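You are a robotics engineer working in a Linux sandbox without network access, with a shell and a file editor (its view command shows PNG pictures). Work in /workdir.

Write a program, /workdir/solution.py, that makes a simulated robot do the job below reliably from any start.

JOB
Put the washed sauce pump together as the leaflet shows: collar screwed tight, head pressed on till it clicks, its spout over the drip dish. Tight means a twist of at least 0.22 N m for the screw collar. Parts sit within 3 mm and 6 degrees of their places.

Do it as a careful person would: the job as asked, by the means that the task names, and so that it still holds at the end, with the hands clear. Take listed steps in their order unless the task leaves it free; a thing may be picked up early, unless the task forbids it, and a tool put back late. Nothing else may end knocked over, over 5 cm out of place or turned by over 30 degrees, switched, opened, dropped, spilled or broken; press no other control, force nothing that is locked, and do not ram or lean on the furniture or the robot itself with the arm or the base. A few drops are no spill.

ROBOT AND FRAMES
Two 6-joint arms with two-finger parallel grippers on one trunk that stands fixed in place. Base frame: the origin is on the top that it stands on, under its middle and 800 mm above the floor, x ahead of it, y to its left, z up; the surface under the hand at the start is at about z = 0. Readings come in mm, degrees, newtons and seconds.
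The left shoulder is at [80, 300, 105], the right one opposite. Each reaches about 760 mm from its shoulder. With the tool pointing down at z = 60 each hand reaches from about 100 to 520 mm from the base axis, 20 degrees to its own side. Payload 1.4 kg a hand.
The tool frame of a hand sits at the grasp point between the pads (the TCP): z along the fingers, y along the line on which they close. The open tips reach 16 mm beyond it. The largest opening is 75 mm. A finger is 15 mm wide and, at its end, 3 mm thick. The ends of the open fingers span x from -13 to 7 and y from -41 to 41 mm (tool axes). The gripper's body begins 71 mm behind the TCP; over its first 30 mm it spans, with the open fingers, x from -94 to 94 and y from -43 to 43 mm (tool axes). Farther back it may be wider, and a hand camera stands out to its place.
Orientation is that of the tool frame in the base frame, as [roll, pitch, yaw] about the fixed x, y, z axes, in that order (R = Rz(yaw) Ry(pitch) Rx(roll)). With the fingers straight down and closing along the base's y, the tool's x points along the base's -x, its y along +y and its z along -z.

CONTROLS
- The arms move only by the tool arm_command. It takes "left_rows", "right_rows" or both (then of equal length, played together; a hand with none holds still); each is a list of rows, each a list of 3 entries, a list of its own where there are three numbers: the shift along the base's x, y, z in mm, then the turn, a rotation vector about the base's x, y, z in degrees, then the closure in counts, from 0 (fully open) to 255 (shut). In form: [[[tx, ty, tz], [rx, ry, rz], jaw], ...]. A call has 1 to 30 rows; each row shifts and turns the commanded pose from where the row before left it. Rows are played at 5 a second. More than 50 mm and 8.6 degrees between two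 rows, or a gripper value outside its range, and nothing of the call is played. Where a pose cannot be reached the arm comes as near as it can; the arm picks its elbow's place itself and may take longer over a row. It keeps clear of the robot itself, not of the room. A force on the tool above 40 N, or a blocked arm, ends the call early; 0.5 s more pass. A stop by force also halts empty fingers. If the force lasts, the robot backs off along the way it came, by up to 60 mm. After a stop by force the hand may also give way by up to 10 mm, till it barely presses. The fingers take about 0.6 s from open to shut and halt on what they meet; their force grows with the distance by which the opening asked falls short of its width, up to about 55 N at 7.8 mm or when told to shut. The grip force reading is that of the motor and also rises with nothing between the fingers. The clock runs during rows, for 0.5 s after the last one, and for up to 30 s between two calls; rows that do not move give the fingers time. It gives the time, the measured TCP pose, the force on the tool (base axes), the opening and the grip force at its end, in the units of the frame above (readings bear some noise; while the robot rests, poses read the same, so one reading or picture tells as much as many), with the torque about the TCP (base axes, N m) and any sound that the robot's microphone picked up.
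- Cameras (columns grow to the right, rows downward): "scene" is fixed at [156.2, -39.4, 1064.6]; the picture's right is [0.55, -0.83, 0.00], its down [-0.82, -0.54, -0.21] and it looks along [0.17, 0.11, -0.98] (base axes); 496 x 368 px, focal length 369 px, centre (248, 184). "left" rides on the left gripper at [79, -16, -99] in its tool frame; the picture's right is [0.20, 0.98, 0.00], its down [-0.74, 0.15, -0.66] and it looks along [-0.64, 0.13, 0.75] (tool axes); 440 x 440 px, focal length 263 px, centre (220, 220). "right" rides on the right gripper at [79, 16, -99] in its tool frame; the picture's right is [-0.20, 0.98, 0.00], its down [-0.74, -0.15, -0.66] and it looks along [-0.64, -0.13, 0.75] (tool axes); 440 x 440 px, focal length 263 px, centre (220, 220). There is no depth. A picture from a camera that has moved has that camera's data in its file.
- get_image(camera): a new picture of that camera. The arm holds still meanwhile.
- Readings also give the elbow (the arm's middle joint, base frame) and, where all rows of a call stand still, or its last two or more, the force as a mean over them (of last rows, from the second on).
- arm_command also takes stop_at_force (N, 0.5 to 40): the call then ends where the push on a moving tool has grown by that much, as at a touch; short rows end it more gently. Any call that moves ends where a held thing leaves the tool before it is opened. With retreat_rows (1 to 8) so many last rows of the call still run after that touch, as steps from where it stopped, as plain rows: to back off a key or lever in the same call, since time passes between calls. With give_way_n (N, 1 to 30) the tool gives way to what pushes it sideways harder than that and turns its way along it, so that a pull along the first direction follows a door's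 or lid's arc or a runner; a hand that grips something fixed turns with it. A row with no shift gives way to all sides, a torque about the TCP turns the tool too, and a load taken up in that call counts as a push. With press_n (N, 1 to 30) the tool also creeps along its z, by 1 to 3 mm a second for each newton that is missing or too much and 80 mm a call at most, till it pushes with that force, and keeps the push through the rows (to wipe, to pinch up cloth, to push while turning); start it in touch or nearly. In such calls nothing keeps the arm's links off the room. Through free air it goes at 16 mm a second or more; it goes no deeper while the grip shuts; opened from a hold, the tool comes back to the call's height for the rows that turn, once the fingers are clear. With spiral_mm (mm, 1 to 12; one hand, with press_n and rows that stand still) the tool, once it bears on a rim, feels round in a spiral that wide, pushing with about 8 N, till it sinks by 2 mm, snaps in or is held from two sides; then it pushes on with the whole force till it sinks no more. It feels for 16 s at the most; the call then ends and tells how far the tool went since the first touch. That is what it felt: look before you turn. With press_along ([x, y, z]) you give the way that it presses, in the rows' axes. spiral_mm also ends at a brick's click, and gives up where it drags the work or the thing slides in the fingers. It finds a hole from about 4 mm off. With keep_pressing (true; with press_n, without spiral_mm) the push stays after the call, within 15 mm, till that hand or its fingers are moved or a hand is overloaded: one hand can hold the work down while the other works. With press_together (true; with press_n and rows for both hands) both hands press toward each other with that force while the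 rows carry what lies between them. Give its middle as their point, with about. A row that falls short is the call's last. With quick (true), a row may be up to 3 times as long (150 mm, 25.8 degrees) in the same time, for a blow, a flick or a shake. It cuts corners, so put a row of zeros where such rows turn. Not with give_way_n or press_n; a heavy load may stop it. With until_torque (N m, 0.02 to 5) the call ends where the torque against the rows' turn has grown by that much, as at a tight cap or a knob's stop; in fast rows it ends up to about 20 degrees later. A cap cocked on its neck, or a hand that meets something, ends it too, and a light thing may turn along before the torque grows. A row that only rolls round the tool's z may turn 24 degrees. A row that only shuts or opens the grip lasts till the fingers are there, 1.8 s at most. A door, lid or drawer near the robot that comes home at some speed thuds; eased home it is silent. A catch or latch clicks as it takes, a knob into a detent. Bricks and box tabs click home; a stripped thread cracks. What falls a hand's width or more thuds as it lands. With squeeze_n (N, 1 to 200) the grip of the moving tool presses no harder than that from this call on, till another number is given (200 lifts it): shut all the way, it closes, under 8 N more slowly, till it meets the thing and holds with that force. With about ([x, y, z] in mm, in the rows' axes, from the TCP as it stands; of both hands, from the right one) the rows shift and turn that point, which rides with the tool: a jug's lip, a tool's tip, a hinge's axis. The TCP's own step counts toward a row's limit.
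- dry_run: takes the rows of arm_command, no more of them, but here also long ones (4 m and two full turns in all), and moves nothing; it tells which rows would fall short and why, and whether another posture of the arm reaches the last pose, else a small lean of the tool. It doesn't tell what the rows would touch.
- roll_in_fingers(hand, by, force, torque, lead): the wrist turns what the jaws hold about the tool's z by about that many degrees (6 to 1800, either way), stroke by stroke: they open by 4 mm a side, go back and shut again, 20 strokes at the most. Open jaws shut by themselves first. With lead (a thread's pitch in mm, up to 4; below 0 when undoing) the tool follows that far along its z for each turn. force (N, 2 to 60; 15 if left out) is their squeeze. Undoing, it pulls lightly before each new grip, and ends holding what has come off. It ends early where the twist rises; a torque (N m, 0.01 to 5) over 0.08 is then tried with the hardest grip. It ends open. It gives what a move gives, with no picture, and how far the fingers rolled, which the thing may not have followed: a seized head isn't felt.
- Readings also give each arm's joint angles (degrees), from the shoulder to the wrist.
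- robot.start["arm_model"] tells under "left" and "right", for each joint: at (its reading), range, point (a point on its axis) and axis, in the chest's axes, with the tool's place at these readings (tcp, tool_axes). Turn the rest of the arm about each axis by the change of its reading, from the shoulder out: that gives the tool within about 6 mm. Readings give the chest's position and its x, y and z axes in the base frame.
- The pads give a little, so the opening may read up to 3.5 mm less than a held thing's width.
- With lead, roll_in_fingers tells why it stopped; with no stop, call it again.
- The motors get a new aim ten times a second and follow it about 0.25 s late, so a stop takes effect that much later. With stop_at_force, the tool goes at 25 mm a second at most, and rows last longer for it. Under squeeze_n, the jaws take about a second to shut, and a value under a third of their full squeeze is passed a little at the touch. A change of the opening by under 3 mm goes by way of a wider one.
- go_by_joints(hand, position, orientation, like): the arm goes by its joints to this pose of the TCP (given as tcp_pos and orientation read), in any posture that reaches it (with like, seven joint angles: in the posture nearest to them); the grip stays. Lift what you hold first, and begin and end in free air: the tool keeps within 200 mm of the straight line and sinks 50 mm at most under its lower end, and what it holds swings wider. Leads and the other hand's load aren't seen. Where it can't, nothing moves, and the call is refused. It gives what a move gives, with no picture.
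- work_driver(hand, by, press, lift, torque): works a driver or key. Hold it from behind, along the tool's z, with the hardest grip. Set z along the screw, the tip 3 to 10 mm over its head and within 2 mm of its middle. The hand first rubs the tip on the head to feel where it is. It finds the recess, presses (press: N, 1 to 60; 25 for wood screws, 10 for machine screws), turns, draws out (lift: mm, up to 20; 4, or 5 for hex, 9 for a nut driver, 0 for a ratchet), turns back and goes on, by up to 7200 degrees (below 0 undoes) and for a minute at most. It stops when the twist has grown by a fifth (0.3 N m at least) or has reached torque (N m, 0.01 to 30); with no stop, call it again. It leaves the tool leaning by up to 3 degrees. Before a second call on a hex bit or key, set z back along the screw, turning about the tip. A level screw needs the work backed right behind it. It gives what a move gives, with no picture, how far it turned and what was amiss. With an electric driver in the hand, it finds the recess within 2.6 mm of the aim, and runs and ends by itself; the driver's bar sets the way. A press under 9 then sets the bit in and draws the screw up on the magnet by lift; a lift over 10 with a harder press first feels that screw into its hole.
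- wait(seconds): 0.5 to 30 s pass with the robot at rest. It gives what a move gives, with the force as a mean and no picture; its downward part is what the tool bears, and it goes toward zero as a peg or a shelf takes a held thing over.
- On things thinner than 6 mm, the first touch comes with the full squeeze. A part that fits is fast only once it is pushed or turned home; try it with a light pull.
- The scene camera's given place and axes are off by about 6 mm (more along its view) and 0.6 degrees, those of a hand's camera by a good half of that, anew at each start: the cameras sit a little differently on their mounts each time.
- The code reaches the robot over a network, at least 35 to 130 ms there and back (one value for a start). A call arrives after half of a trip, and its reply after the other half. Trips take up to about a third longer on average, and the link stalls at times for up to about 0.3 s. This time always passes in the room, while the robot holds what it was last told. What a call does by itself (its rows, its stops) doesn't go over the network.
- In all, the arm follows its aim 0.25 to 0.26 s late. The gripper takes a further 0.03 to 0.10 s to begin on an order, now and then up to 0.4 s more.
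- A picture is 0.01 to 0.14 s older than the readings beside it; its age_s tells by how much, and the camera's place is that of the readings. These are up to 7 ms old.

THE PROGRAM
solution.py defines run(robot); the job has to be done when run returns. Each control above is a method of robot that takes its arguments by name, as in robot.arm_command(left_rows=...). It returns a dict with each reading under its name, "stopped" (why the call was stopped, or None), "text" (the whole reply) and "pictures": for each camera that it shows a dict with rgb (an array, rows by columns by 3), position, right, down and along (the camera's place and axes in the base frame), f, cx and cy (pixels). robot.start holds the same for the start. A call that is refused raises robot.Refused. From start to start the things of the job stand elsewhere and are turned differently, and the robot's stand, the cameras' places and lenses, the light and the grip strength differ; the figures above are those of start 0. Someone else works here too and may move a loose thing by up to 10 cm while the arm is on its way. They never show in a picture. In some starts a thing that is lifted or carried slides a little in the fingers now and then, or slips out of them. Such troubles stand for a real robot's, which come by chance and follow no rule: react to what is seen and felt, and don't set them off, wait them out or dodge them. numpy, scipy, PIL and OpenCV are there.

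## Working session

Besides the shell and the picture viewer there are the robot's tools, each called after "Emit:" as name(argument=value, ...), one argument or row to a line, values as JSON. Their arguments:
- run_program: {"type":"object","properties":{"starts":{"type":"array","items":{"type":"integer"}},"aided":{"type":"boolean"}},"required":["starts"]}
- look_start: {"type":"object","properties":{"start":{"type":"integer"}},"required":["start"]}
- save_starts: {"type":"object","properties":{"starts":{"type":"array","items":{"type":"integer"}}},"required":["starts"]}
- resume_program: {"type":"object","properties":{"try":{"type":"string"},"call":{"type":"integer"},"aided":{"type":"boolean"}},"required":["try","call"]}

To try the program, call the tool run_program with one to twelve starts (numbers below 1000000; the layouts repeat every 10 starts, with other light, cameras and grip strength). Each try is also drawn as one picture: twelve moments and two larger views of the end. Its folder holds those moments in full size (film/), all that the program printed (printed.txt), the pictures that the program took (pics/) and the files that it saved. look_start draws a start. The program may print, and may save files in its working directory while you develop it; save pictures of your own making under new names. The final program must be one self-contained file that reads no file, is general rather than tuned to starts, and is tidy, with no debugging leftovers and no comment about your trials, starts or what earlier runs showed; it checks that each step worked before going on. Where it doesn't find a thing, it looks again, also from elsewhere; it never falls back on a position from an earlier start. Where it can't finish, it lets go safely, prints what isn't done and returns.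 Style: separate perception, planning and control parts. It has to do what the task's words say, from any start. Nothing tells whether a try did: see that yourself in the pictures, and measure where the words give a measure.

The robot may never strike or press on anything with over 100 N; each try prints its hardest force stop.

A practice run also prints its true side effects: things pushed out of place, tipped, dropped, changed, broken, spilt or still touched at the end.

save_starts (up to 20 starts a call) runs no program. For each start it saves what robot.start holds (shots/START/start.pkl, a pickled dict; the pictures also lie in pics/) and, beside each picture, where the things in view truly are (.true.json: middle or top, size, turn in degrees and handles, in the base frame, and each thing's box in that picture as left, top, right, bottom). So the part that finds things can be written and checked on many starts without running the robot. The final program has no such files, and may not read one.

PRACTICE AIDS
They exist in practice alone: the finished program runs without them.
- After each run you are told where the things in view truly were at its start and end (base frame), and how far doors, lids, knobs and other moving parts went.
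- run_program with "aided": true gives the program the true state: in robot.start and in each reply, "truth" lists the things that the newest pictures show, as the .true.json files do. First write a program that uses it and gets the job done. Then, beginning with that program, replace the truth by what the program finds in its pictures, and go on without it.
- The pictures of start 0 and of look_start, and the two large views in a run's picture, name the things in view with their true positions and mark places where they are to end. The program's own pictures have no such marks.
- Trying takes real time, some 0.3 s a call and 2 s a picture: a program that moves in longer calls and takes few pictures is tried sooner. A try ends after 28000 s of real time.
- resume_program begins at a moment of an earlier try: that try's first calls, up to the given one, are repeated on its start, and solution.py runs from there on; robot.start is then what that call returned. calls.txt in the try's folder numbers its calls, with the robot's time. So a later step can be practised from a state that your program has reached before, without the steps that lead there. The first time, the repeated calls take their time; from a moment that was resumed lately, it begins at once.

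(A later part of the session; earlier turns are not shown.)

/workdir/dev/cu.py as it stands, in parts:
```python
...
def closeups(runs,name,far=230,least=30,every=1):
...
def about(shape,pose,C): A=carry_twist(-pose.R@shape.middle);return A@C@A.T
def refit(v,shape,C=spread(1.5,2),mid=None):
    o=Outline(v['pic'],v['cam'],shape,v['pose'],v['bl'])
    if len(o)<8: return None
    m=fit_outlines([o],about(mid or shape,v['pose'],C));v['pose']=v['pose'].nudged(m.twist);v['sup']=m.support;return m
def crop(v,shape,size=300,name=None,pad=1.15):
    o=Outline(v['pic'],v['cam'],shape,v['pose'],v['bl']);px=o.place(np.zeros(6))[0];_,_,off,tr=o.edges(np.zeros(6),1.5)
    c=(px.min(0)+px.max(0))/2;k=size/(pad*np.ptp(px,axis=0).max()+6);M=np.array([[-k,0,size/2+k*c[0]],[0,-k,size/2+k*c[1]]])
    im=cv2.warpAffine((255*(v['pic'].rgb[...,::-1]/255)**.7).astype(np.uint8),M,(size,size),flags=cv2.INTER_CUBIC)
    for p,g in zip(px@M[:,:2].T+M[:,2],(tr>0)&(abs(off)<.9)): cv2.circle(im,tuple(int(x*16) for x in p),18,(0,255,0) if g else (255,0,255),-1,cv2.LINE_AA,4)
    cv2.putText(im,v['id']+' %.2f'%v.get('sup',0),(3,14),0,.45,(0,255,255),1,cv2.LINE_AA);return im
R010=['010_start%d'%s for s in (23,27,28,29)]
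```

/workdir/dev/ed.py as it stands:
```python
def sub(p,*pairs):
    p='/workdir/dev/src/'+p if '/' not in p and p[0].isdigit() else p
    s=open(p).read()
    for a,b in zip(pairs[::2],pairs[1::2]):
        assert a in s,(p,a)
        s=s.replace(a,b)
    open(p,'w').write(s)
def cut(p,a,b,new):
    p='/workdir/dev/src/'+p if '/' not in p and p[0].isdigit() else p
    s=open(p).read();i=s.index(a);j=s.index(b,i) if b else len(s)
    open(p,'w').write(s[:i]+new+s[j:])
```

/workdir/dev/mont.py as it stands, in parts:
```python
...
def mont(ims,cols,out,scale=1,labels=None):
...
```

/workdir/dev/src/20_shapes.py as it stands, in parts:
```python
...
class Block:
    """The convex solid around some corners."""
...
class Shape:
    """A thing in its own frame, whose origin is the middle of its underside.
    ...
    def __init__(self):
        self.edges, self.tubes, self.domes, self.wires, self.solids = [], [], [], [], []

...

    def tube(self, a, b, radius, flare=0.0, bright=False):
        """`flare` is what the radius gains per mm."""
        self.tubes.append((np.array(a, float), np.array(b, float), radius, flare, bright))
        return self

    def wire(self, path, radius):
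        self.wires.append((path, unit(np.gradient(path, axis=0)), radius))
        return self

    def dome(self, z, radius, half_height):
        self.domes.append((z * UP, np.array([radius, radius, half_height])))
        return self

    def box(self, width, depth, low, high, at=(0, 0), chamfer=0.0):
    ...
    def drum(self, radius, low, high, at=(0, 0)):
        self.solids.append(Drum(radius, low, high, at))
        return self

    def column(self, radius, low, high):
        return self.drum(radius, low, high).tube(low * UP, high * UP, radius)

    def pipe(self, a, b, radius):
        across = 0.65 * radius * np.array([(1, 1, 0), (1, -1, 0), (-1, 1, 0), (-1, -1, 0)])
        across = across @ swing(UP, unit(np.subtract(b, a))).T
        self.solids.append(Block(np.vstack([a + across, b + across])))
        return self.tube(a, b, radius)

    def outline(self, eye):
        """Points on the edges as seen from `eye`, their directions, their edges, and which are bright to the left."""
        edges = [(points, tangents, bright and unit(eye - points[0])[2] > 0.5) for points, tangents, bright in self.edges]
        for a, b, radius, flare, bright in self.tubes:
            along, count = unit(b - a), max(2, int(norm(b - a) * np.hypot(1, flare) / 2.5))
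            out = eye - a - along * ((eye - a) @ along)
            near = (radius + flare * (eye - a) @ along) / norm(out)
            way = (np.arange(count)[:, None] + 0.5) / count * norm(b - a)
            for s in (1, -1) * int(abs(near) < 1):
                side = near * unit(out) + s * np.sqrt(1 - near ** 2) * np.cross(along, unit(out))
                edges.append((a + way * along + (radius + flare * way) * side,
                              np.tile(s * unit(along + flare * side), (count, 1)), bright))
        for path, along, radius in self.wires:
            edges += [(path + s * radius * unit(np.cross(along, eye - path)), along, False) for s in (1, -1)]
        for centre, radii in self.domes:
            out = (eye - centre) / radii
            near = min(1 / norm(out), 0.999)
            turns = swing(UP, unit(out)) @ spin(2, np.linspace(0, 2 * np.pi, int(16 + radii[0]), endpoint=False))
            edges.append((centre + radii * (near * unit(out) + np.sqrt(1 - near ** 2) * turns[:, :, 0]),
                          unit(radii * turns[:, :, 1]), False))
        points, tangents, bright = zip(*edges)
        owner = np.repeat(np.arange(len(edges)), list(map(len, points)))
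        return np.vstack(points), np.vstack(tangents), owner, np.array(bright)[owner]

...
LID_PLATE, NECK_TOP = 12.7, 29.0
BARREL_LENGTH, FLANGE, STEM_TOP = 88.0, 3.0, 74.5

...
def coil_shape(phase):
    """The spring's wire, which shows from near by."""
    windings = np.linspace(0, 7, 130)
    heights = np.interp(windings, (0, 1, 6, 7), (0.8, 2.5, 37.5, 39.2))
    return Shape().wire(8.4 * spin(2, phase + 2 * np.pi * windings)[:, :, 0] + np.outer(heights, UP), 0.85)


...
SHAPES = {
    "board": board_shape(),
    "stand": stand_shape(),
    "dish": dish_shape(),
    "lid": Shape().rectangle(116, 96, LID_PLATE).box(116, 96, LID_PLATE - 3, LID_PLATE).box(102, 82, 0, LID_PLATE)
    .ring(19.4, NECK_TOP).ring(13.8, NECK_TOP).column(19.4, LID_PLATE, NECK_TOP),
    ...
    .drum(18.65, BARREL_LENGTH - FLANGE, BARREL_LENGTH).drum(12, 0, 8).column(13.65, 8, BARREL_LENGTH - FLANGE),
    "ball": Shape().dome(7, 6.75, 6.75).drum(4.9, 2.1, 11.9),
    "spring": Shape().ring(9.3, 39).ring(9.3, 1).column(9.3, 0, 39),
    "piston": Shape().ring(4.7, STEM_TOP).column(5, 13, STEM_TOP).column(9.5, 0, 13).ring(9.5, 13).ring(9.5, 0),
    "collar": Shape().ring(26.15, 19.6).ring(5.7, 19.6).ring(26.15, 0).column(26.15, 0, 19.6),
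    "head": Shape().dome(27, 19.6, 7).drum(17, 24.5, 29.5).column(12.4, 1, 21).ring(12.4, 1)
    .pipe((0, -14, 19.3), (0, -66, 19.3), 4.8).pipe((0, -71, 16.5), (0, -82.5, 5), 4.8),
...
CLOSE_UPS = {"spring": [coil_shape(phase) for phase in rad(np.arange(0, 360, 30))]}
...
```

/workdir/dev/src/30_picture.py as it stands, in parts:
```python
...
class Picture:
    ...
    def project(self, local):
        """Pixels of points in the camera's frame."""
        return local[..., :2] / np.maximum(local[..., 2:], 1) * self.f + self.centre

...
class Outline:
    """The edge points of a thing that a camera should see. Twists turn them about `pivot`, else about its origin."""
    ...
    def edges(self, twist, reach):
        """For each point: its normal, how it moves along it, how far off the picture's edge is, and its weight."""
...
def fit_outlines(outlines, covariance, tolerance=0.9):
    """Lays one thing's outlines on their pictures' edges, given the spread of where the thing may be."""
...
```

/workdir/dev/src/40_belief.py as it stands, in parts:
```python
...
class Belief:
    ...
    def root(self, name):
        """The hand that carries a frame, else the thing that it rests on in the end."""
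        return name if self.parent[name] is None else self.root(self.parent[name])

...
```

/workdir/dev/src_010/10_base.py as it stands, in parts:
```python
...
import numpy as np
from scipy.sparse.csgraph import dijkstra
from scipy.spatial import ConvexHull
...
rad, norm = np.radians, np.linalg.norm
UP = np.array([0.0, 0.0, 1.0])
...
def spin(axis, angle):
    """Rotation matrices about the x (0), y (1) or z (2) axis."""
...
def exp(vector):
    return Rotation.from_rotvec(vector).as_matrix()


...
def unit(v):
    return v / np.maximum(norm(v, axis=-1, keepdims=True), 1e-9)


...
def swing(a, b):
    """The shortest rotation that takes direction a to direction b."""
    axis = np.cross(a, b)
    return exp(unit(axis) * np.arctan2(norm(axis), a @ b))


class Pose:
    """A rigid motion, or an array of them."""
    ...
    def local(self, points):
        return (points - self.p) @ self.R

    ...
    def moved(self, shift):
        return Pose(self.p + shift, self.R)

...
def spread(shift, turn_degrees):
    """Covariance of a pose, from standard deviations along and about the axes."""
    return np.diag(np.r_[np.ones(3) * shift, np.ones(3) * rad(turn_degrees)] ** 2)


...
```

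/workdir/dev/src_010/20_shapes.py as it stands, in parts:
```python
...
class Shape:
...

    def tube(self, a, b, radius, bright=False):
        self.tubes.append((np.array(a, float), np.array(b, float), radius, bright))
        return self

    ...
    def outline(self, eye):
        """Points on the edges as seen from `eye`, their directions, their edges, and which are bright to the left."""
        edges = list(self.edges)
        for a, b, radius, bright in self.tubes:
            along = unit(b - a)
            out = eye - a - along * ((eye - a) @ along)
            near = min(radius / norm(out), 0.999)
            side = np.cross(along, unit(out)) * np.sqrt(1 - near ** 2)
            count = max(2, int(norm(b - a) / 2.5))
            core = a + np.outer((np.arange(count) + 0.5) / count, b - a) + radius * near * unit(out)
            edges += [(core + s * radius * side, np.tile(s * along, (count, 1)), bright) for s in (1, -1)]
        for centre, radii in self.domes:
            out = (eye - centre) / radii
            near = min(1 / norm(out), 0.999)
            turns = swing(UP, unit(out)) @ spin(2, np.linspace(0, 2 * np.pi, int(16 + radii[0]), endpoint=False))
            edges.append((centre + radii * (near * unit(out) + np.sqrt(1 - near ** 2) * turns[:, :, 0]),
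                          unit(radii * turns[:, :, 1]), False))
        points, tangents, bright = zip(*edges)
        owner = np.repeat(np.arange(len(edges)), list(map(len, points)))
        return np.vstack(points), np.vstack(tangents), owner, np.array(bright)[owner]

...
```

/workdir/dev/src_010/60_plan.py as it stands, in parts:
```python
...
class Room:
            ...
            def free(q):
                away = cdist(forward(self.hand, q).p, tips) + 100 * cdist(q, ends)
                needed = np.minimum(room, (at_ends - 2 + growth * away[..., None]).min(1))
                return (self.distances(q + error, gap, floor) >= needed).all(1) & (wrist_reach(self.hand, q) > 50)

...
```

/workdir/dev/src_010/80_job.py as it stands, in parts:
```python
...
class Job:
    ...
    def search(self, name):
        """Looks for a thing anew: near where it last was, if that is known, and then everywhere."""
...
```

View /workdir/dev/v/a.png

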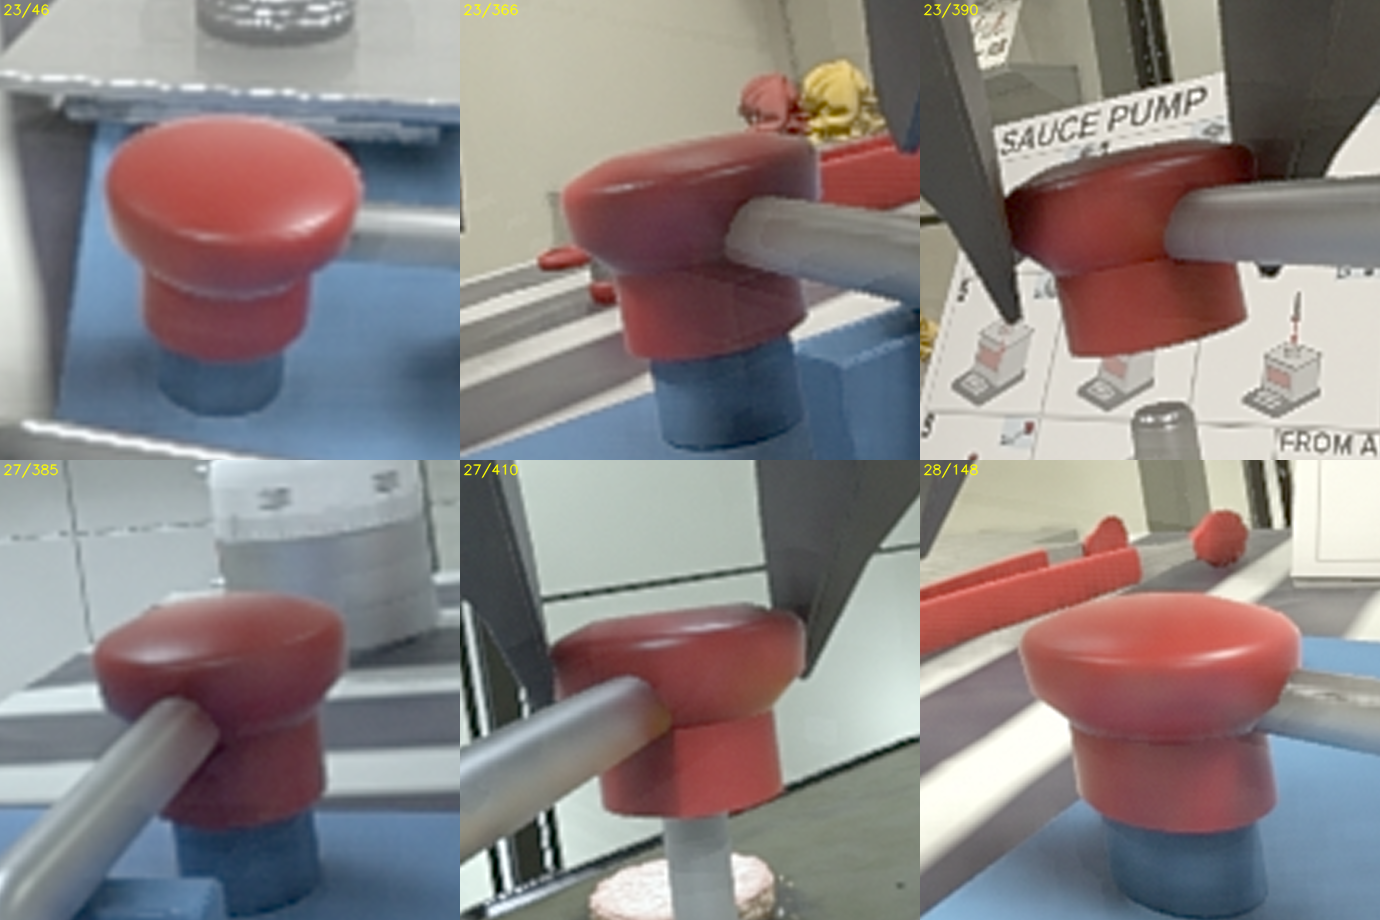

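```bash
cd /workdir/dev; python3 - <<'E'
from ed import *
sub('20_shapes.py','''self.edges, self.tubes, self.domes, self.wires, self.solids = [], [], [], [], []''','''self.edges, self.tubes, self.bulges, self.wires, self.solids = [], [], [], [], []''',
'''    def tube(self, a, b, radius, flare=0.0, bright=False):
        """`flare` is what the radius gains per mm."""
        self.tubes.append((np.array(a, float), np.array(b, float), radius, flare, bright))
''','''    def tube(self, a, b, radius, bright=False):
        self.tubes.append((np.array(a, float), np.array(b, float), radius, bright))
''',
'''    def dome(self, z, radius, half_height):
        self.domes.append((z * UP, np.array([radius, radius, half_height])))
        return self
''','''    def bulge(self, *profile):
        """A convex, turned body with these (radius, height) pairs."""
        ring = spin(2, rad(np.arange(0, 360, 10)))[:, :, 0]
        self.bulges.append(np.vstack([radius * ring + z * UP for radius, z in profile]))
        self.solids.append(Block(np.vstack([0.97 * radius * ring[::3] + z * UP for radius, z in profile])))
        return self
''')
cut('20_shapes.py','        for a, b, radius, flare, bright in self.tubes:','        points, tangents, bright = zip','''        for a, b, radius, bright in self.tubes:
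            along, count = unit(b - a), max(2, int(norm(b - a) / 2.5))
            out = eye - a - along * ((eye - a) @ along)
            near, middle = radius / norm(out), a + np.outer((np.arange(count) + 0.5) / count, b - a)
            for s in (1, -1) * int(near < 1):
                side = near * unit(out) + s * np.sqrt(1 - near ** 2) * np.cross(along, unit(out))
                edges.append((middle + radius * side, np.tile(s * along, (count, 1)), bright))
        for path, along, radius in self.wires:
            edges += [(path + s * radius * unit(np.cross(along, eye - path)), along, False) for s in (1, -1)]
        for skin in self.bulges:
            view = (skin - eye) @ swing(UP, unit(skin.mean(0) - eye))
            rim = ConvexHull(view[:, :2] / view[:, 2:]).vertices
            rim = np.r_[rim, rim[0]]
            way = np.cumsum(norm(np.diff(view[rim, :2], axis=0, prepend=view[rim[:1], :2]), axis=1))
            points = interp1d(way, skin[rim], axis=0)(np.linspace(0, way[-1], int(12 + way[-1] / 4), endpoint=False))
            edges.append((points, unit(np.roll(points, -1, 0) - np.roll(points, 1, 0)), False))
''')
sub('20_shapes.py','Shape().dome(7, 6.75, 6.75).drum(4.9, 2.1, 11.9)','Shape().bulge(*[(6.8 * np.cos(a), 7 + 6.8 * np.sin(a)) for a in rad(np.arange(-75, 90, 25))])','Shape().dome(27, 19.6, 7).drum(17, 24.5, 29.5)','Shape().bulge((14, 17), (19.6, 27), (10, 33))')
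sub('10_base.py','from scipy.sparse.csgraph','from scipy.interpolate import interp1d\nfrom scipy.sparse.csgraph')
E
cat > pf.py <<'E'
"""Fits the parameters of a shape to close-ups by coordinate search."""
from cu import *
def score(V,s,sig=.6):
    t=[]
    for v in V:
        o=Outline(v['pic'],v['cam'],s,v['pose'],v['bl'])
        if len(o)<10: t.append(0);continue
        tw=np.zeros(6);root=np.linalg.cholesky(about(s,v['pose'],spread(1,1.2)))
        for _ in range(1):
            _,J,off,tr=o.edges(tw,2.0);w=tr/(1+(off/.7)**2)
            tw=root@np.linalg.solve(np.eye(6)+root.T@J.T@(J*w[:,None])@root,root.T@(J.T@(w*off)))
        t.append(((tr>0)*np.exp(-.5*((off-J@tw)/sig)**2)).mean())
    return np.mean(t)
def fit(V,make,P,free,steps=(.8,.4,.2),C=spread(1.5,2)):
    for st in steps:
        s=make(**P)
        for v in V: refit(v,s,C)
        best=score(V,s)
        for k in free:
            for d in (st,-st):
                while True:
                    Q=dict(P);Q[k]=round(P[k]+d*(free[k] if isinstance(free,dict) else 1),3);x=score(V,make(**Q))
                    if x<=best+1e-4: break
                    best,P=x,Q
        print('%.3f sup %.2f'%(best,np.mean([v.get('sup',0) for v in V])),P,flush=True)
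    return P
E
cat > h2.py <<'E'
from pf import *
def head(z0,rn,z1,r2,z2,z3,r4,z4,r5,z5,rs,zs,yb,ye,ze):
    s=Shape().bulge((rn,z1),(r2,z2),(19.5,z3),(r4,z4),(r5,z5),(3,33)).column(rn,z0,z1).ring(rn,z0)
    return s.pipe((0,-17,zs),(0,yb+3,zs),rs).pipe((0,yb-2.5,zs-2.7),(0,ye,ze),rs)
P=dict(z0=4,rn=13.6,z1=16.5,r2=18,z2=21.5,z3=27.5,r4=18,z4=30,r5=11,z5=32.3,rs=5,zs=21,yb=-67,ye=-81.5,ze=5)
V=closeups(R010,'head',210,45)
V=[v for v in V if not(v['id'][:2]=='23' and int(v['id'][3:])>400)];s=head(**P)
for v in V:
    for _ in range(2): refit(v,s,spread(2.5,3))
P=fit(V,head,P,list(P),(.8,.4,.4,.2));s=head(**P)
for v in V: refit(v,s)
print(' '.join('%s:%.2f'%(v['id'],v['sup']) for v in V))
mont([crop(v,s,310) for v in V[::2][:15]],5,'v/a.png')
E
time python3 h2.py
```

```text
0.643 sup 0.74 {'z0': 4, 'rn': 13.6, 'z1': 16.5, 'r2': 18, 'z2': 21.5, 'z3': 27.5, 'r4': 18, 'z4': 30, 'r5': 11, 'z5': 32.3, 'rs': 5, 'zs': 21, 'yb': -67, 'ye': -81.5, 'ze': 5}
0.652 sup 0.74 {'z0': 4.4, 'rn': 13.6, 'z1': 16.5, 'r2': 18, 'z2': 21.5, 'z3': 27.9, 'r4': 18.4, 'z4': 30, 'r5': 11.4, 'z5': 32.3, 'rs': 5, 'zs': 21, 'yb': -67, 'ye': -81.5, 'ze': 5.4}
0.659 sup 0.76 {'z0': 4.4, 'rn': 13.6, 'z1': 16.9, 'r2': 18, 'z2': 21.5, 'z3': 27.9, 'r4': 18.4, 'z4': 30, 'r5': 11.0, 'z5': 32.3, 'rs': 5, 'zs': 21, 'yb': -67.4, 'ye': -81.5, 'ze': 5.4}
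0.682 sup 0.77 {'z0': 4.6, 'rn': 13.8, 'z1': 16.9, 'r2': 18.2, 'z2': 21.5, 'z3': 27.9, 'r4': 18.6, 'z4': 30, 'r5': 11.0, 'z5': 32.3, 'rs': 5, 'zs': 21, 'yb': -67.6, 'ye': -81.9, 'ze': 5.4}
23/46:0.73 23/223:0.89 23/225:0.87 23/230:0.96 23/364:0.84 23/366:0.65 23/372:0.81 23/375:0.85 23/378:0.87 23/386:0.86 23/390:0.86 27/92:0.74 27/94:0.84 27/100:0.83 27/171:0.84 27/385:0.85 27/387:0.76 27/393:0.81 27/396:0.69 27/399:0.75 27/410:0.76 27/414:0.76 28/46:0.71 28/71:0.78 28/73:0.67 28/77:0.75 28/148:0.70 28/169:0.84 28/218:0.85 29/46:0.91 29/53:0.69 29/59:0.81 29/88:0.75 29/90:0.70 29/95:0.78 29/184:0.68 29/190:0.73
real	0m21.841s
user	0m21.428s
sys	0m0.283s
```

View /workdir/dev/v/a.png

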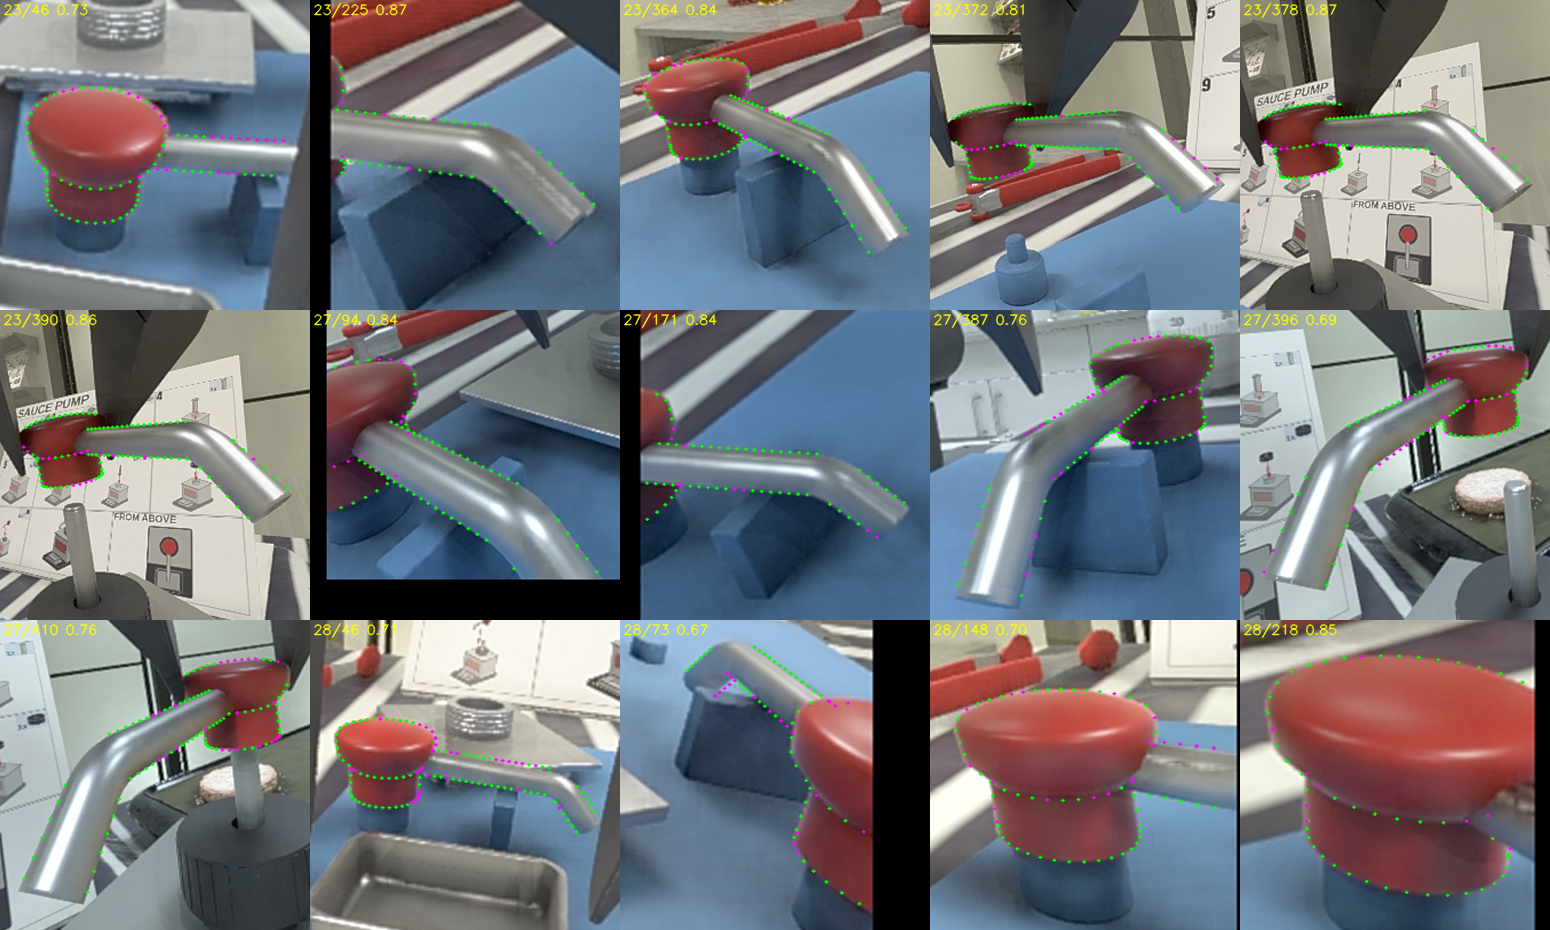

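```bash
cd /workdir/dev; python3 - <<'E'
from ed import *
cut('20_shapes.py','    "head": Shape().bulge','}\n\nCLOSE','''    "head": Shape().bulge((13.8, 16.9), (18.2, 21.5), (19.5, 27.9), (18.6, 30), (11, 32.3), (3, 33))
    .column(13.8, HEAD_MOUTH, 16.9).ring(13.8, HEAD_MOUTH)
    .pipe((0, -17, 21), (0, -64.6, 21), 4.85).pipe((0, -70.1, 18.3), (0, -81.9, 5.4), 4.85),
''')
sub('20_shapes.py','BARREL_LENGTH, FLANGE, STEM_TOP = 88.0, 3.0, 74.5','BARREL_LENGTH, FLANGE, STEM_TOP, HEAD_MOUTH = 88.0, 3.0, 74.5, 4.6')
E
cat > p1.py <<'E'
from pf import *
def piston(r,top,rt,dz,rf,zf):
    return Shape().bulge((r,zf),(r,top-dz),(rt,top)).column(rf,0,zf).ring(rf,zf).ring(rf,0)
P=dict(r=4.6,top=74.5,rt=3.4,dz=1.2,rf=9.5,zf=13)
V=closeups(R010,'piston',200,25);s=piston(**P)
for v in V:
    for _ in range(2): refit(v,s,spread(2,2))
P=fit(V,piston,P,dict(r=.5,top=1,rt=1,dz=1,rf=.5,zf=1),(.8,.4,.2));s=piston(**P)
for v in V: refit(v,s)
print(' '.join('%s:%.2f'%(v['id'],v['sup']) for v in V))
mont([crop(v,s,260) for v in V[::max(1,len(V)//18)][:18]],6,'v/a.png')
E
time python3 p1.py
```

```text
0.645 sup 0.75 {'r': 5.0, 'top': 74.5, 'rt': 3.4, 'dz': 1.2, 'rf': 9.5, 'zf': 13}
0.731 sup 0.80 {'r': 4.8, 'top': 74.5, 'rt': 4.6, 'dz': 1.2, 'rf': 9.5, 'zf': 13}
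0.741 sup 0.81 {'r': 4.8, 'top': 74.5, 'rt': 4.6, 'dz': 1.2, 'rf': 9.5, 'zf': 13}
23/198:0.81 23/200:0.73 23/204:0.68 23/207:0.62 23/210:0.64 23/219:0.67 23/233:0.71 23/245:0.73 23/249:0.68 23/253:0.76 23/258:0.87 23/264:0.86 23/276:1.00 23/294:0.95 23/306:0.90 23/339:0.86 23/359:0.95 23/362:0.73 23/375:0.90 23/378:0.87 23/386:0.81 23/390:0.83 23/406:0.79 23/409:0.84 23/417:0.87 23/421:0.74 23/429:0.83 23/433:0.97 23/441:0.77 23/445:0.77 23/457:0.80 23/464:0.81 23/467:0.83 23/474:0.83 23/478:0.81 23/490:0.77 23/494:0.97 23/504:0.87 23/508:0.87 23/518:0.80 27/219:0.85 27/221:0.81 27/227:0.74 27/230:0.65 27/233:0.64 27/241:0.79 27/255:0.77 27/265:0.87 27/269:0.83 27/273:0.62 27/278:0.95 27/284:0.91 27/290:0.95 27/302:0.91 27/308:0.95 27/314:0.86 27/320:0.95 27/326:1.00 27/337:0.86 27/380:0.86 27/383:0.46 27/396:0.90 27/399:0.83 28/193:0.77 28/195:0.82 28/199:0.71 28/202:0.82 28/205:0.77 28/214:0.84 28/293:0.78 28/297:0.80 29/161:0.90 29/277:0.80 29/279:0.83 29/285:0.88 29/288:0.77 29/291:0.82 29/302:0.94 29/316:0.92 29/324:0.80 29/328:0.56 29/332:0.79 29/446:0.86 29/505:0.71
real	0m19.902s
user	0m19.079s
sys	0m0.509s
```

View /workdir/dev/v/a.png

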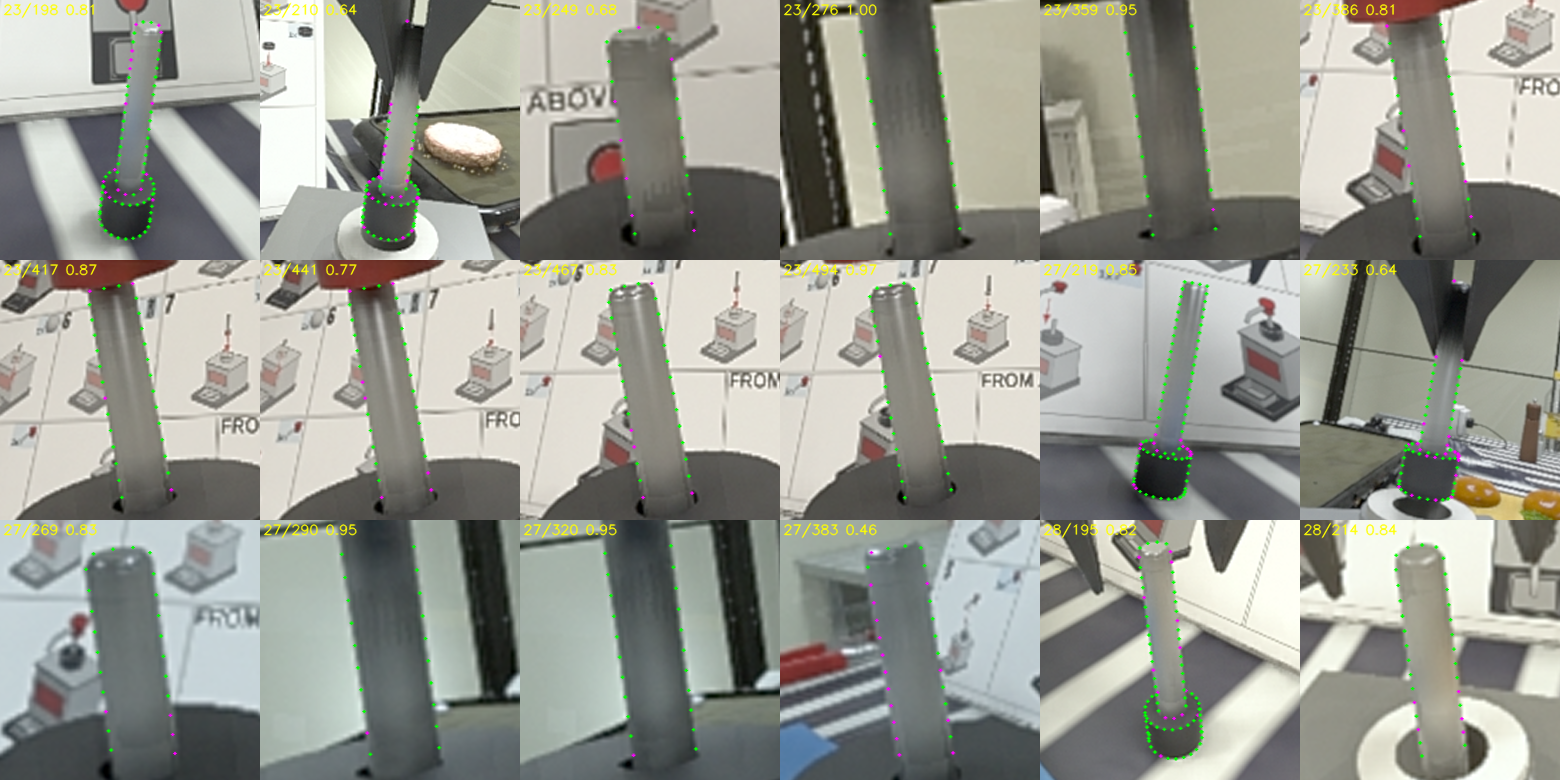

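```bash
cd /workdir/dev; python3 - <<'E'
from ed import *
sub('20_shapes.py','Shape().ring(4.7, STEM_TOP).column(5, 13, STEM_TOP).column(9.5, 0, 13).ring(9.5, 13).ring(9.5, 0)','Shape().bulge((4.85, 13), (4.85, STEM_TOP - 1.2), (4.1, STEM_TOP))\n    .column(9.5, 0, 13).ring(9.5, 13).ring(9.5, 0)')
E
cat > s1.py <<'E'
from pf import *
def coil(phase,R=8.4,w=.85,N=7,a=.8,b=2.5,c=37.5,d=39.2,e=1,hand=1):
    t=np.linspace(0,N,130)
    return Shape().wire(R*spin(2,phase+hand*2*np.pi*t)[:,:,0]+np.outer(np.interp(t,(0,e,N-e,N),(a,b,c,d)),UP),w)
V=closeups(R010,'spring',200,20);print(len(V))
for v in V:
    best=None
    for ph in rad(np.arange(0,360,20)):
        w=dict(v);m=refit(w,coil(ph),spread(1.5,2),SHAPES['spring'])
        if m and(best is None or m.support>best[0]): best=(m.support,ph,w['pose'])
    v['sup'],ph,p=best;v['pose']=p@Pose(R=spin(2,ph))
print(' '.join('%s:%.2f'%(v['id'],v['sup']) for v in V))
mont([crop(v,coil(0),300) for v in V[::max(1,len(V)//15)][:15]],5,'v/a.png')
pickle.dump([(v['id'],v['pose'].p,v['pose'].R) for v in V],open('/tmp/sv.pkl','wb'))
E
time python3 s1.py
```

```text
50
23/53:0.58 23/63:0.52 23/65:0.55 23/69:0.49 23/149:0.61 23/155:0.66 23/171:0.64 23/173:0.62 23/178:0.66 23/181:0.67 23/184:0.68 27/55:0.54 27/63:0.55 27/67:0.60 27/72:0.61 27/197:0.65 27/199:0.64 27/203:0.68 27/206:0.54 27/209:0.56 28/148:0.68 28/150:0.62 28/169:0.70 28/171:0.66 28/175:0.60 28/178:0.59 28/181:0.61 29/53:0.55 29/62:0.64 29/64:0.64 29/68:0.61 29/161:0.67 29/163:0.59 29/167:0.69 29/182:0.65 29/184:0.66 29/190:0.63 29/193:0.58 29/196:0.61 29/201:0.61 29/205:0.60 29/214:0.64 29/218:0.60 29/227:0.64 29/231:0.62 29/243:0.64 29/250:0.50 29/253:0.54 29/258:0.58 29/262:0.50
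real	0m11.377s
user	0m11.063s
sys	0m0.184s
```

View /workdir/dev/v/a.png

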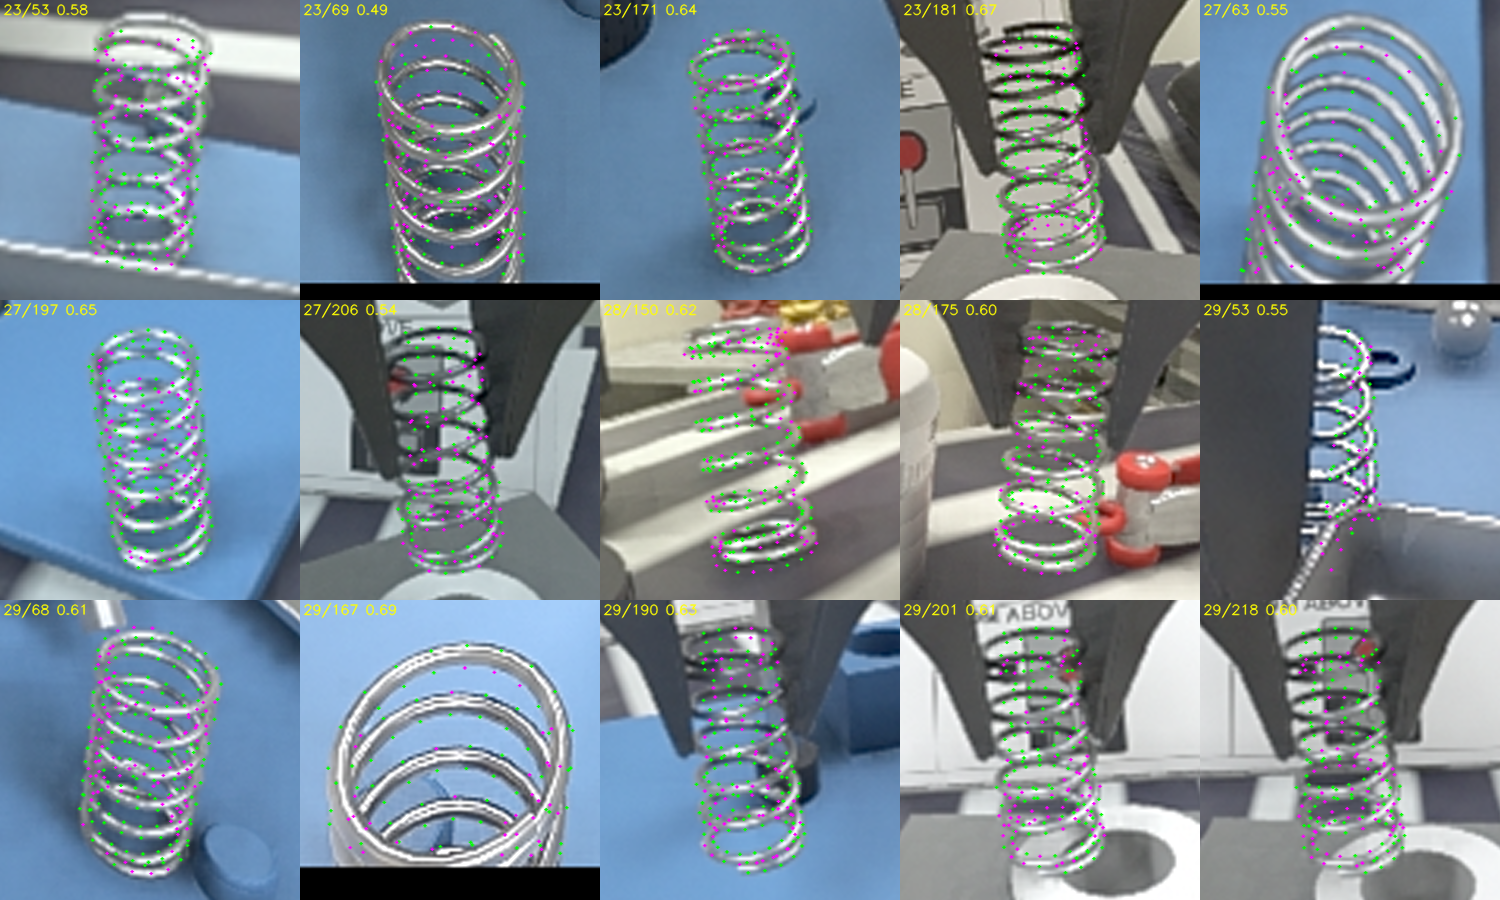

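```bash
cd /workdir/dev; cat > s2.py <<'E'
from pf import *
def coil(R=8.4,w=.85,N=7,a=.8,b=2.5,c=37.5,d=39.2,e=1,ph=0):
    t=np.linspace(0,N,150)
    s=Shape().wire(R*spin(2,ph+2*np.pi*(t-N/2))[:,:,0]+np.outer(np.interp(t,(0,e,N-e,N),(a,b,c,d)),UP),w)
    s.__dict__['middle']=np.array([0,0,20.]);return s
V=closeups(R010,'spring',200,20)
V=[v for v in V if v['id'] in '23/63 23/65 23/69 23/155 23/171 23/173 23/178 23/181 27/63 27/67 27/72 27/197 27/199 27/203 28/148 28/169 28/171 28/175 29/62 29/64 29/68 29/161 29/167 29/182 29/184 29/190'.split()]
def phases(P):
    for v in V:
        best=None
        for ph in rad(np.arange(0,360,30)):
            w=dict(v);w['pose']=v['pose']@Pose(R=spin(2,ph));m=refit(w,coil(**P),spread(1,(1.5,1.5,10)))
            if m and(best is None or m.support>best[0]): best=(m.support,w['pose'])
        v['sup'],v['pose']=best
    return np.mean([v['sup'] for v in V])
if __name__=='__main__':
  V0=[dict(v) for v in V]
  for N,e in ((6.5,.75),(7,.75),(7,.5),(7.5,1),(7.5,.75),(6.5,.5),(8,1),(6,.5),(7,1)):
    V[:]=[dict(v) for v in V0]
    P=dict(R=8.3,w=.7,N=N,a=.8,b=.8+1.5*e,c=39.2-1.5*e,d=39.2,e=e);print(N,e,'%.3f'%phases(P),flush=True)
E
time python3 s2.py; cat > s3.py <<'E'
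from s2 import *
def raw(v,size=520):
    l=v['cam'].local(v['pose'](np.array([[0,0,20.]])))[0];c=v['pic'].project(l);k=size/(50*v['pic'].f/l[2]);M=np.array([[-k,0,size/3+k*c[0]],[0,-k,size/2+k*c[1]]])
    im=cv2.warpAffine((255*(v['pic'].rgb[...,::-1]/255)**.8).astype(np.uint8),M,(2*size//3,size),flags=cv2.INTER_CUBIC);cv2.putText(im,v['id'],(3,14),0,.45,(0,255,255),1,cv2.LINE_AA);return im
mont([raw(v) for v in V if v['id'] in '23/173 27/199 28/171 29/184'.split()],4,'v/a.png')
E
python3 s3.py
```

```text
6.5 0.75 0.603
7 0.75 0.584
7 0.5 0.482
7.5 1 0.524
7.5 0.75 0.462
6.5 0.5 0.624
8 1 0.462
6 0.5 0.576
7 1 0.606
real	0m26.727s
user	0m26.594s
sys	0m0.124s
```

View /workdir/dev/v/a.png

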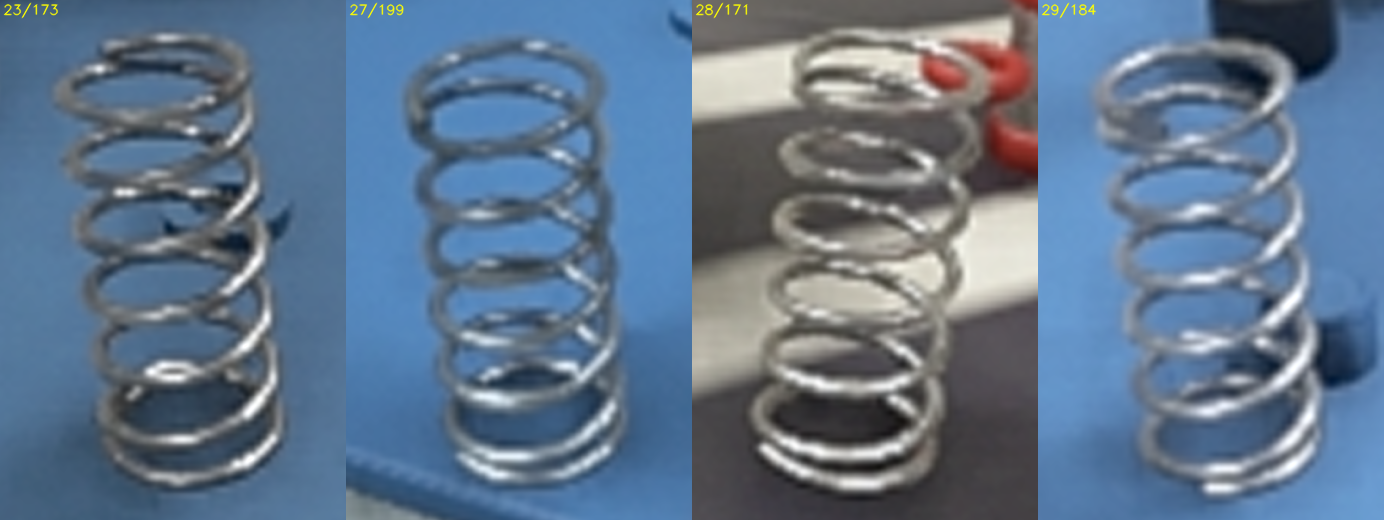

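```bash
cd /workdir/dev; cat > s3.py <<'E'
from s2 import *
def coil2(R,w,N,pitch,e,a,ph=0):
    h=pitch*(N-2*e)/2;return coil(R,w,N,a,20-h,20+h,40-a,e,ph)
import s2
P=dict(R=8.3,w=.7,N=7,pitch=7,e=.8,a=.8)
for it in range(2):
    h=P['pitch']*(P['N']-2*P['e'])/2
    print(phases(dict(R=P['R'],w=P['w'],N=P['N'],a=P['a'],b=20-h,c=20+h,d=40-P['a'],e=P['e'])))
    P=fit(V,coil2,P,dict(pitch=.3,R=.4,w=.2,e=.2,a=.6,N=.3),(.6,.3),spread(.7,(1,1,8)))
for v in V: refit(v,coil2(**P),spread(.7,(1,1,8)))
print(' '.join('%s:%.2f'%(v['id'],v['sup']) for v in V))
mont([crop(v,coil2(**P),380) for v in V[::3][:8]],4,'v/a.png')
E
time python3 s3.py
```

```text
0.6367554182073774
0.546 sup 0.64 {'R': 8.3, 'w': 0.82, 'N': 7, 'pitch': 7, 'e': 0.8, 'a': 0.8}
0.554 sup 0.64 {'R': 8.42, 'w': 0.82, 'N': 7, 'pitch': 7, 'e': 0.8, 'a': 0.62}
0.6570872201872391
0.553 sup 0.65 {'R': 8.42, 'w': 0.82, 'N': 7, 'pitch': 7, 'e': 0.8, 'a': 0.62}
0.555 sup 0.66 {'R': 8.42, 'w': 0.82, 'N': 7, 'pitch': 7, 'e': 0.8, 'a': 0.62}
23/63:0.57 23/65:0.55 23/69:0.48 23/155:0.65 23/171:0.62 23/173:0.68 23/178:0.70 23/181:0.73 27/63:0.51 27/67:0.62 27/72:0.63 27/197:0.64 27/199:0.66 27/203:0.68 28/148:0.68 28/169:0.68 28/171:0.74 28/175:0.66 29/62:0.65 29/64:0.71 29/68:0.66 29/161:0.62 29/167:0.74 29/182:0.61 29/184:0.70 29/190:0.68
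real	0m14.534s
user	0m14.375s
sys	0m0.152s
```

View /workdir/dev/v/a.png

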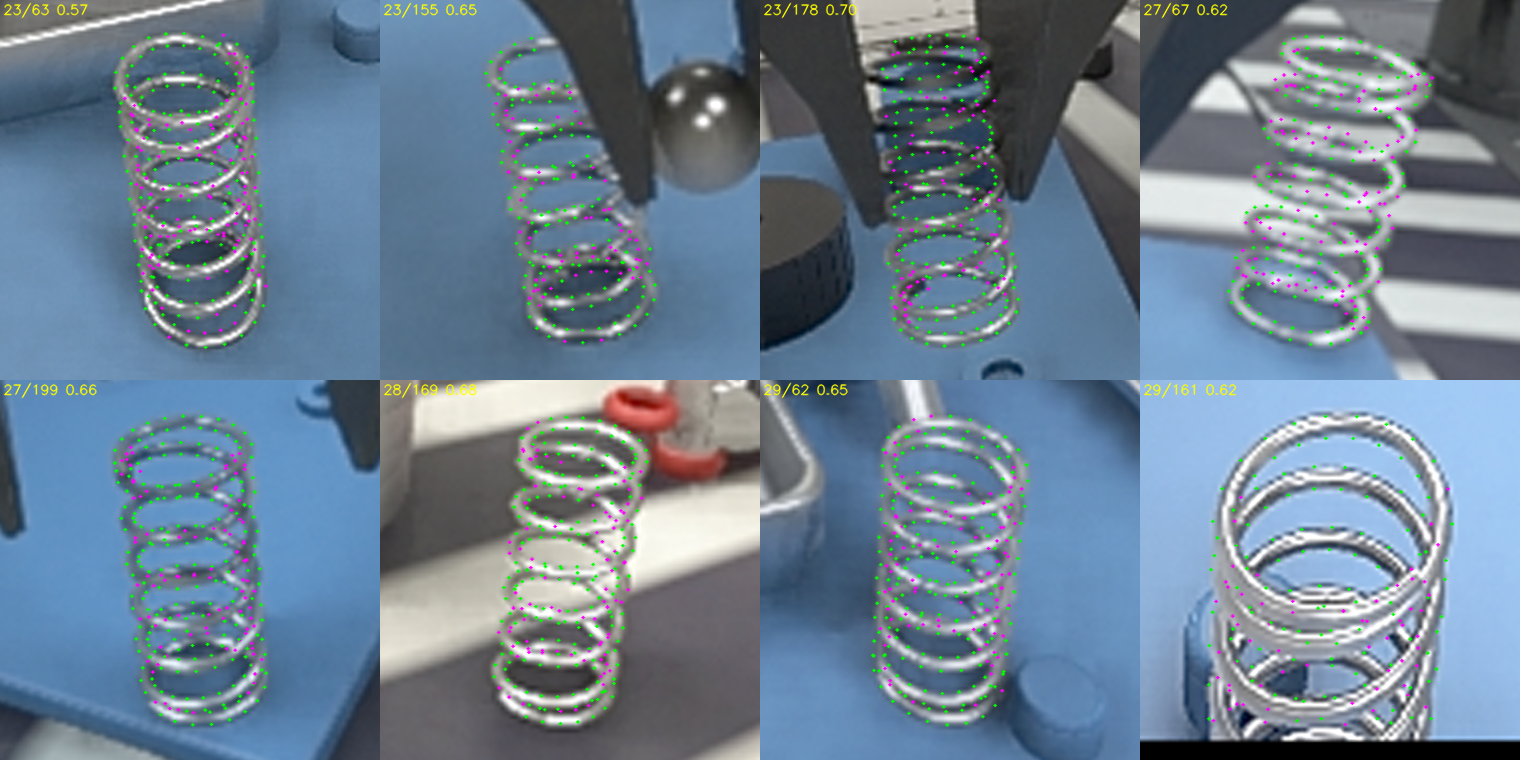

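```bash
cd /workdir/dev; python3 - <<'E'
from ed import *
sub('20_shapes.py','''            edges += [(path + s * radius * unit(np.cross(along, eye - path)), along, False) for s in (1, -1)]
''','''            apart = np.abs(np.subtract.outer(range(len(path)), range(len(path)))) > 2
            for s in (1, -1):
                points = path + s * radius * unit(np.cross(along, eye - path))
                crossed = cdist(unit(points - eye), unit(path - eye)) * norm(eye - path.mean(0)) < 2 * radius
                clear = ~(crossed & apart).any(1)
                edges.append((points[clear], along[clear], False))
''',
'''    windings = np.linspace(0, 7, 130)
    heights = np.interp(windings, (0, 1, 6, 7), (0.8, 2.5, 37.5, 39.2))
    return Shape().wire(8.4 * spin(2, phase + 2 * np.pi * windings)[:, :, 0] + np.outer(heights, UP), 0.85)''',
'''    windings = np.linspace(0, 7, 170)
    heights = np.interp(windings, (0, 0.8, 6.2, 7), (0.6, 1.1, 38.9, 39.4))
    return Shape().wire(8.4 * spin(2, phase + 2 * np.pi * windings)[:, :, 0] + np.outer(heights, UP), 0.8)''',
'''        edges = [(points, tangents, bright and unit(eye - points[0])[2] > 0.5) for points, tangents, bright in self.edges]''',
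'''        edges = [(points, along, bright and unit(eye - points[0])[2] > 0.5) for points, along, bright in self.edges]''')
E
cat > s4.py <<'E'
from pf import *
V=closeups(R010,'spring',200,20);o=[];t=time.time()
for v in V:
    r=[]
    for sh in (0,1):
        side=unit(np.cross(v['pose'].p-v['cam'].p,UP))*sh*24
        ms=[]
        for s in CLOSE_UPS['spring']:
            ol=Outline(v['pic'],v['cam'],s,v['pose'].moved(side),v['bl'])
            if len(ol)>12: ms.append(fit_outlines([ol],about(SHAPES['spring'],v['pose'],spread(1.5,2))))
        m=max(ms,key=lambda m:m.support) if ms else None;r.append(m)
    o.append('%s:%.2f/%d(%.2f)'%(v['id'],r[0].support,r[0].count,r[1].support if r[1] else 0))
print(' '.join(o),(time.time()-t)/len(V)/2)
E
python3 s4.py
```

```text
23/53:0.67/162(0.20) 23/63:0.89/128(0.11) 23/65:0.75/151(0.10) 23/69:0.73/90(0.03) 23/149:0.82/118(0.14) 23/155:0.76/118(0.17) 23/171:0.88/155(0.06) 23/173:0.86/191(0.07) 23/178:0.87/175(0.17) 23/181:0.82/169(0.21) 23/184:0.83/168(0.21) 27/55:0.69/91(0.10) 27/63:0.85/86(0.07) 27/67:0.73/203(0.26) 27/72:0.66/192(0.18) 27/197:0.87/156(0.07) 27/199:0.93/162(0.19) 27/203:0.90/124(0.09) 27/206:0.77/124(0.17) 27/209:0.80/123(0.17) 28/148:0.76/196(0.20) 28/150:0.67/168(0.22) 28/169:0.82/172(0.13) 28/171:0.80/213(0.16) 28/175:0.76/164(0.25) 28/178:0.70/176(0.32) 28/181:0.69/175(0.26) 29/53:0.65/48(0.17) 29/62:0.89/140(0.18) 29/64:0.90/173(0.09) 29/68:0.96/124(0.19) 29/161:0.94/70(0.01) 29/163:0.95/88(0.11) 29/167:0.97/69(0.19) 29/182:0.88/164(0.07) 29/184:0.86/178(0.07) 29/190:0.82/145(0.19) 29/193:0.70/145(0.20) 29/196:0.77/141(0.19) 29/201:0.72/141(0.20) 29/205:0.75/145(0.20) 29/214:0.80/144(0.21) 29/218:0.73/144(0.20) 29/227:0.74/151(0.20) 29/231:0.75/151(0.22) 29/243:0.74/134(0.19) 29/250:0.64/148(0.25) 29/253:0.62/148(0.18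) 29/258:0.66/136(0.20) 29/262:0.57/152(0.20) 0.08646114349365235
```

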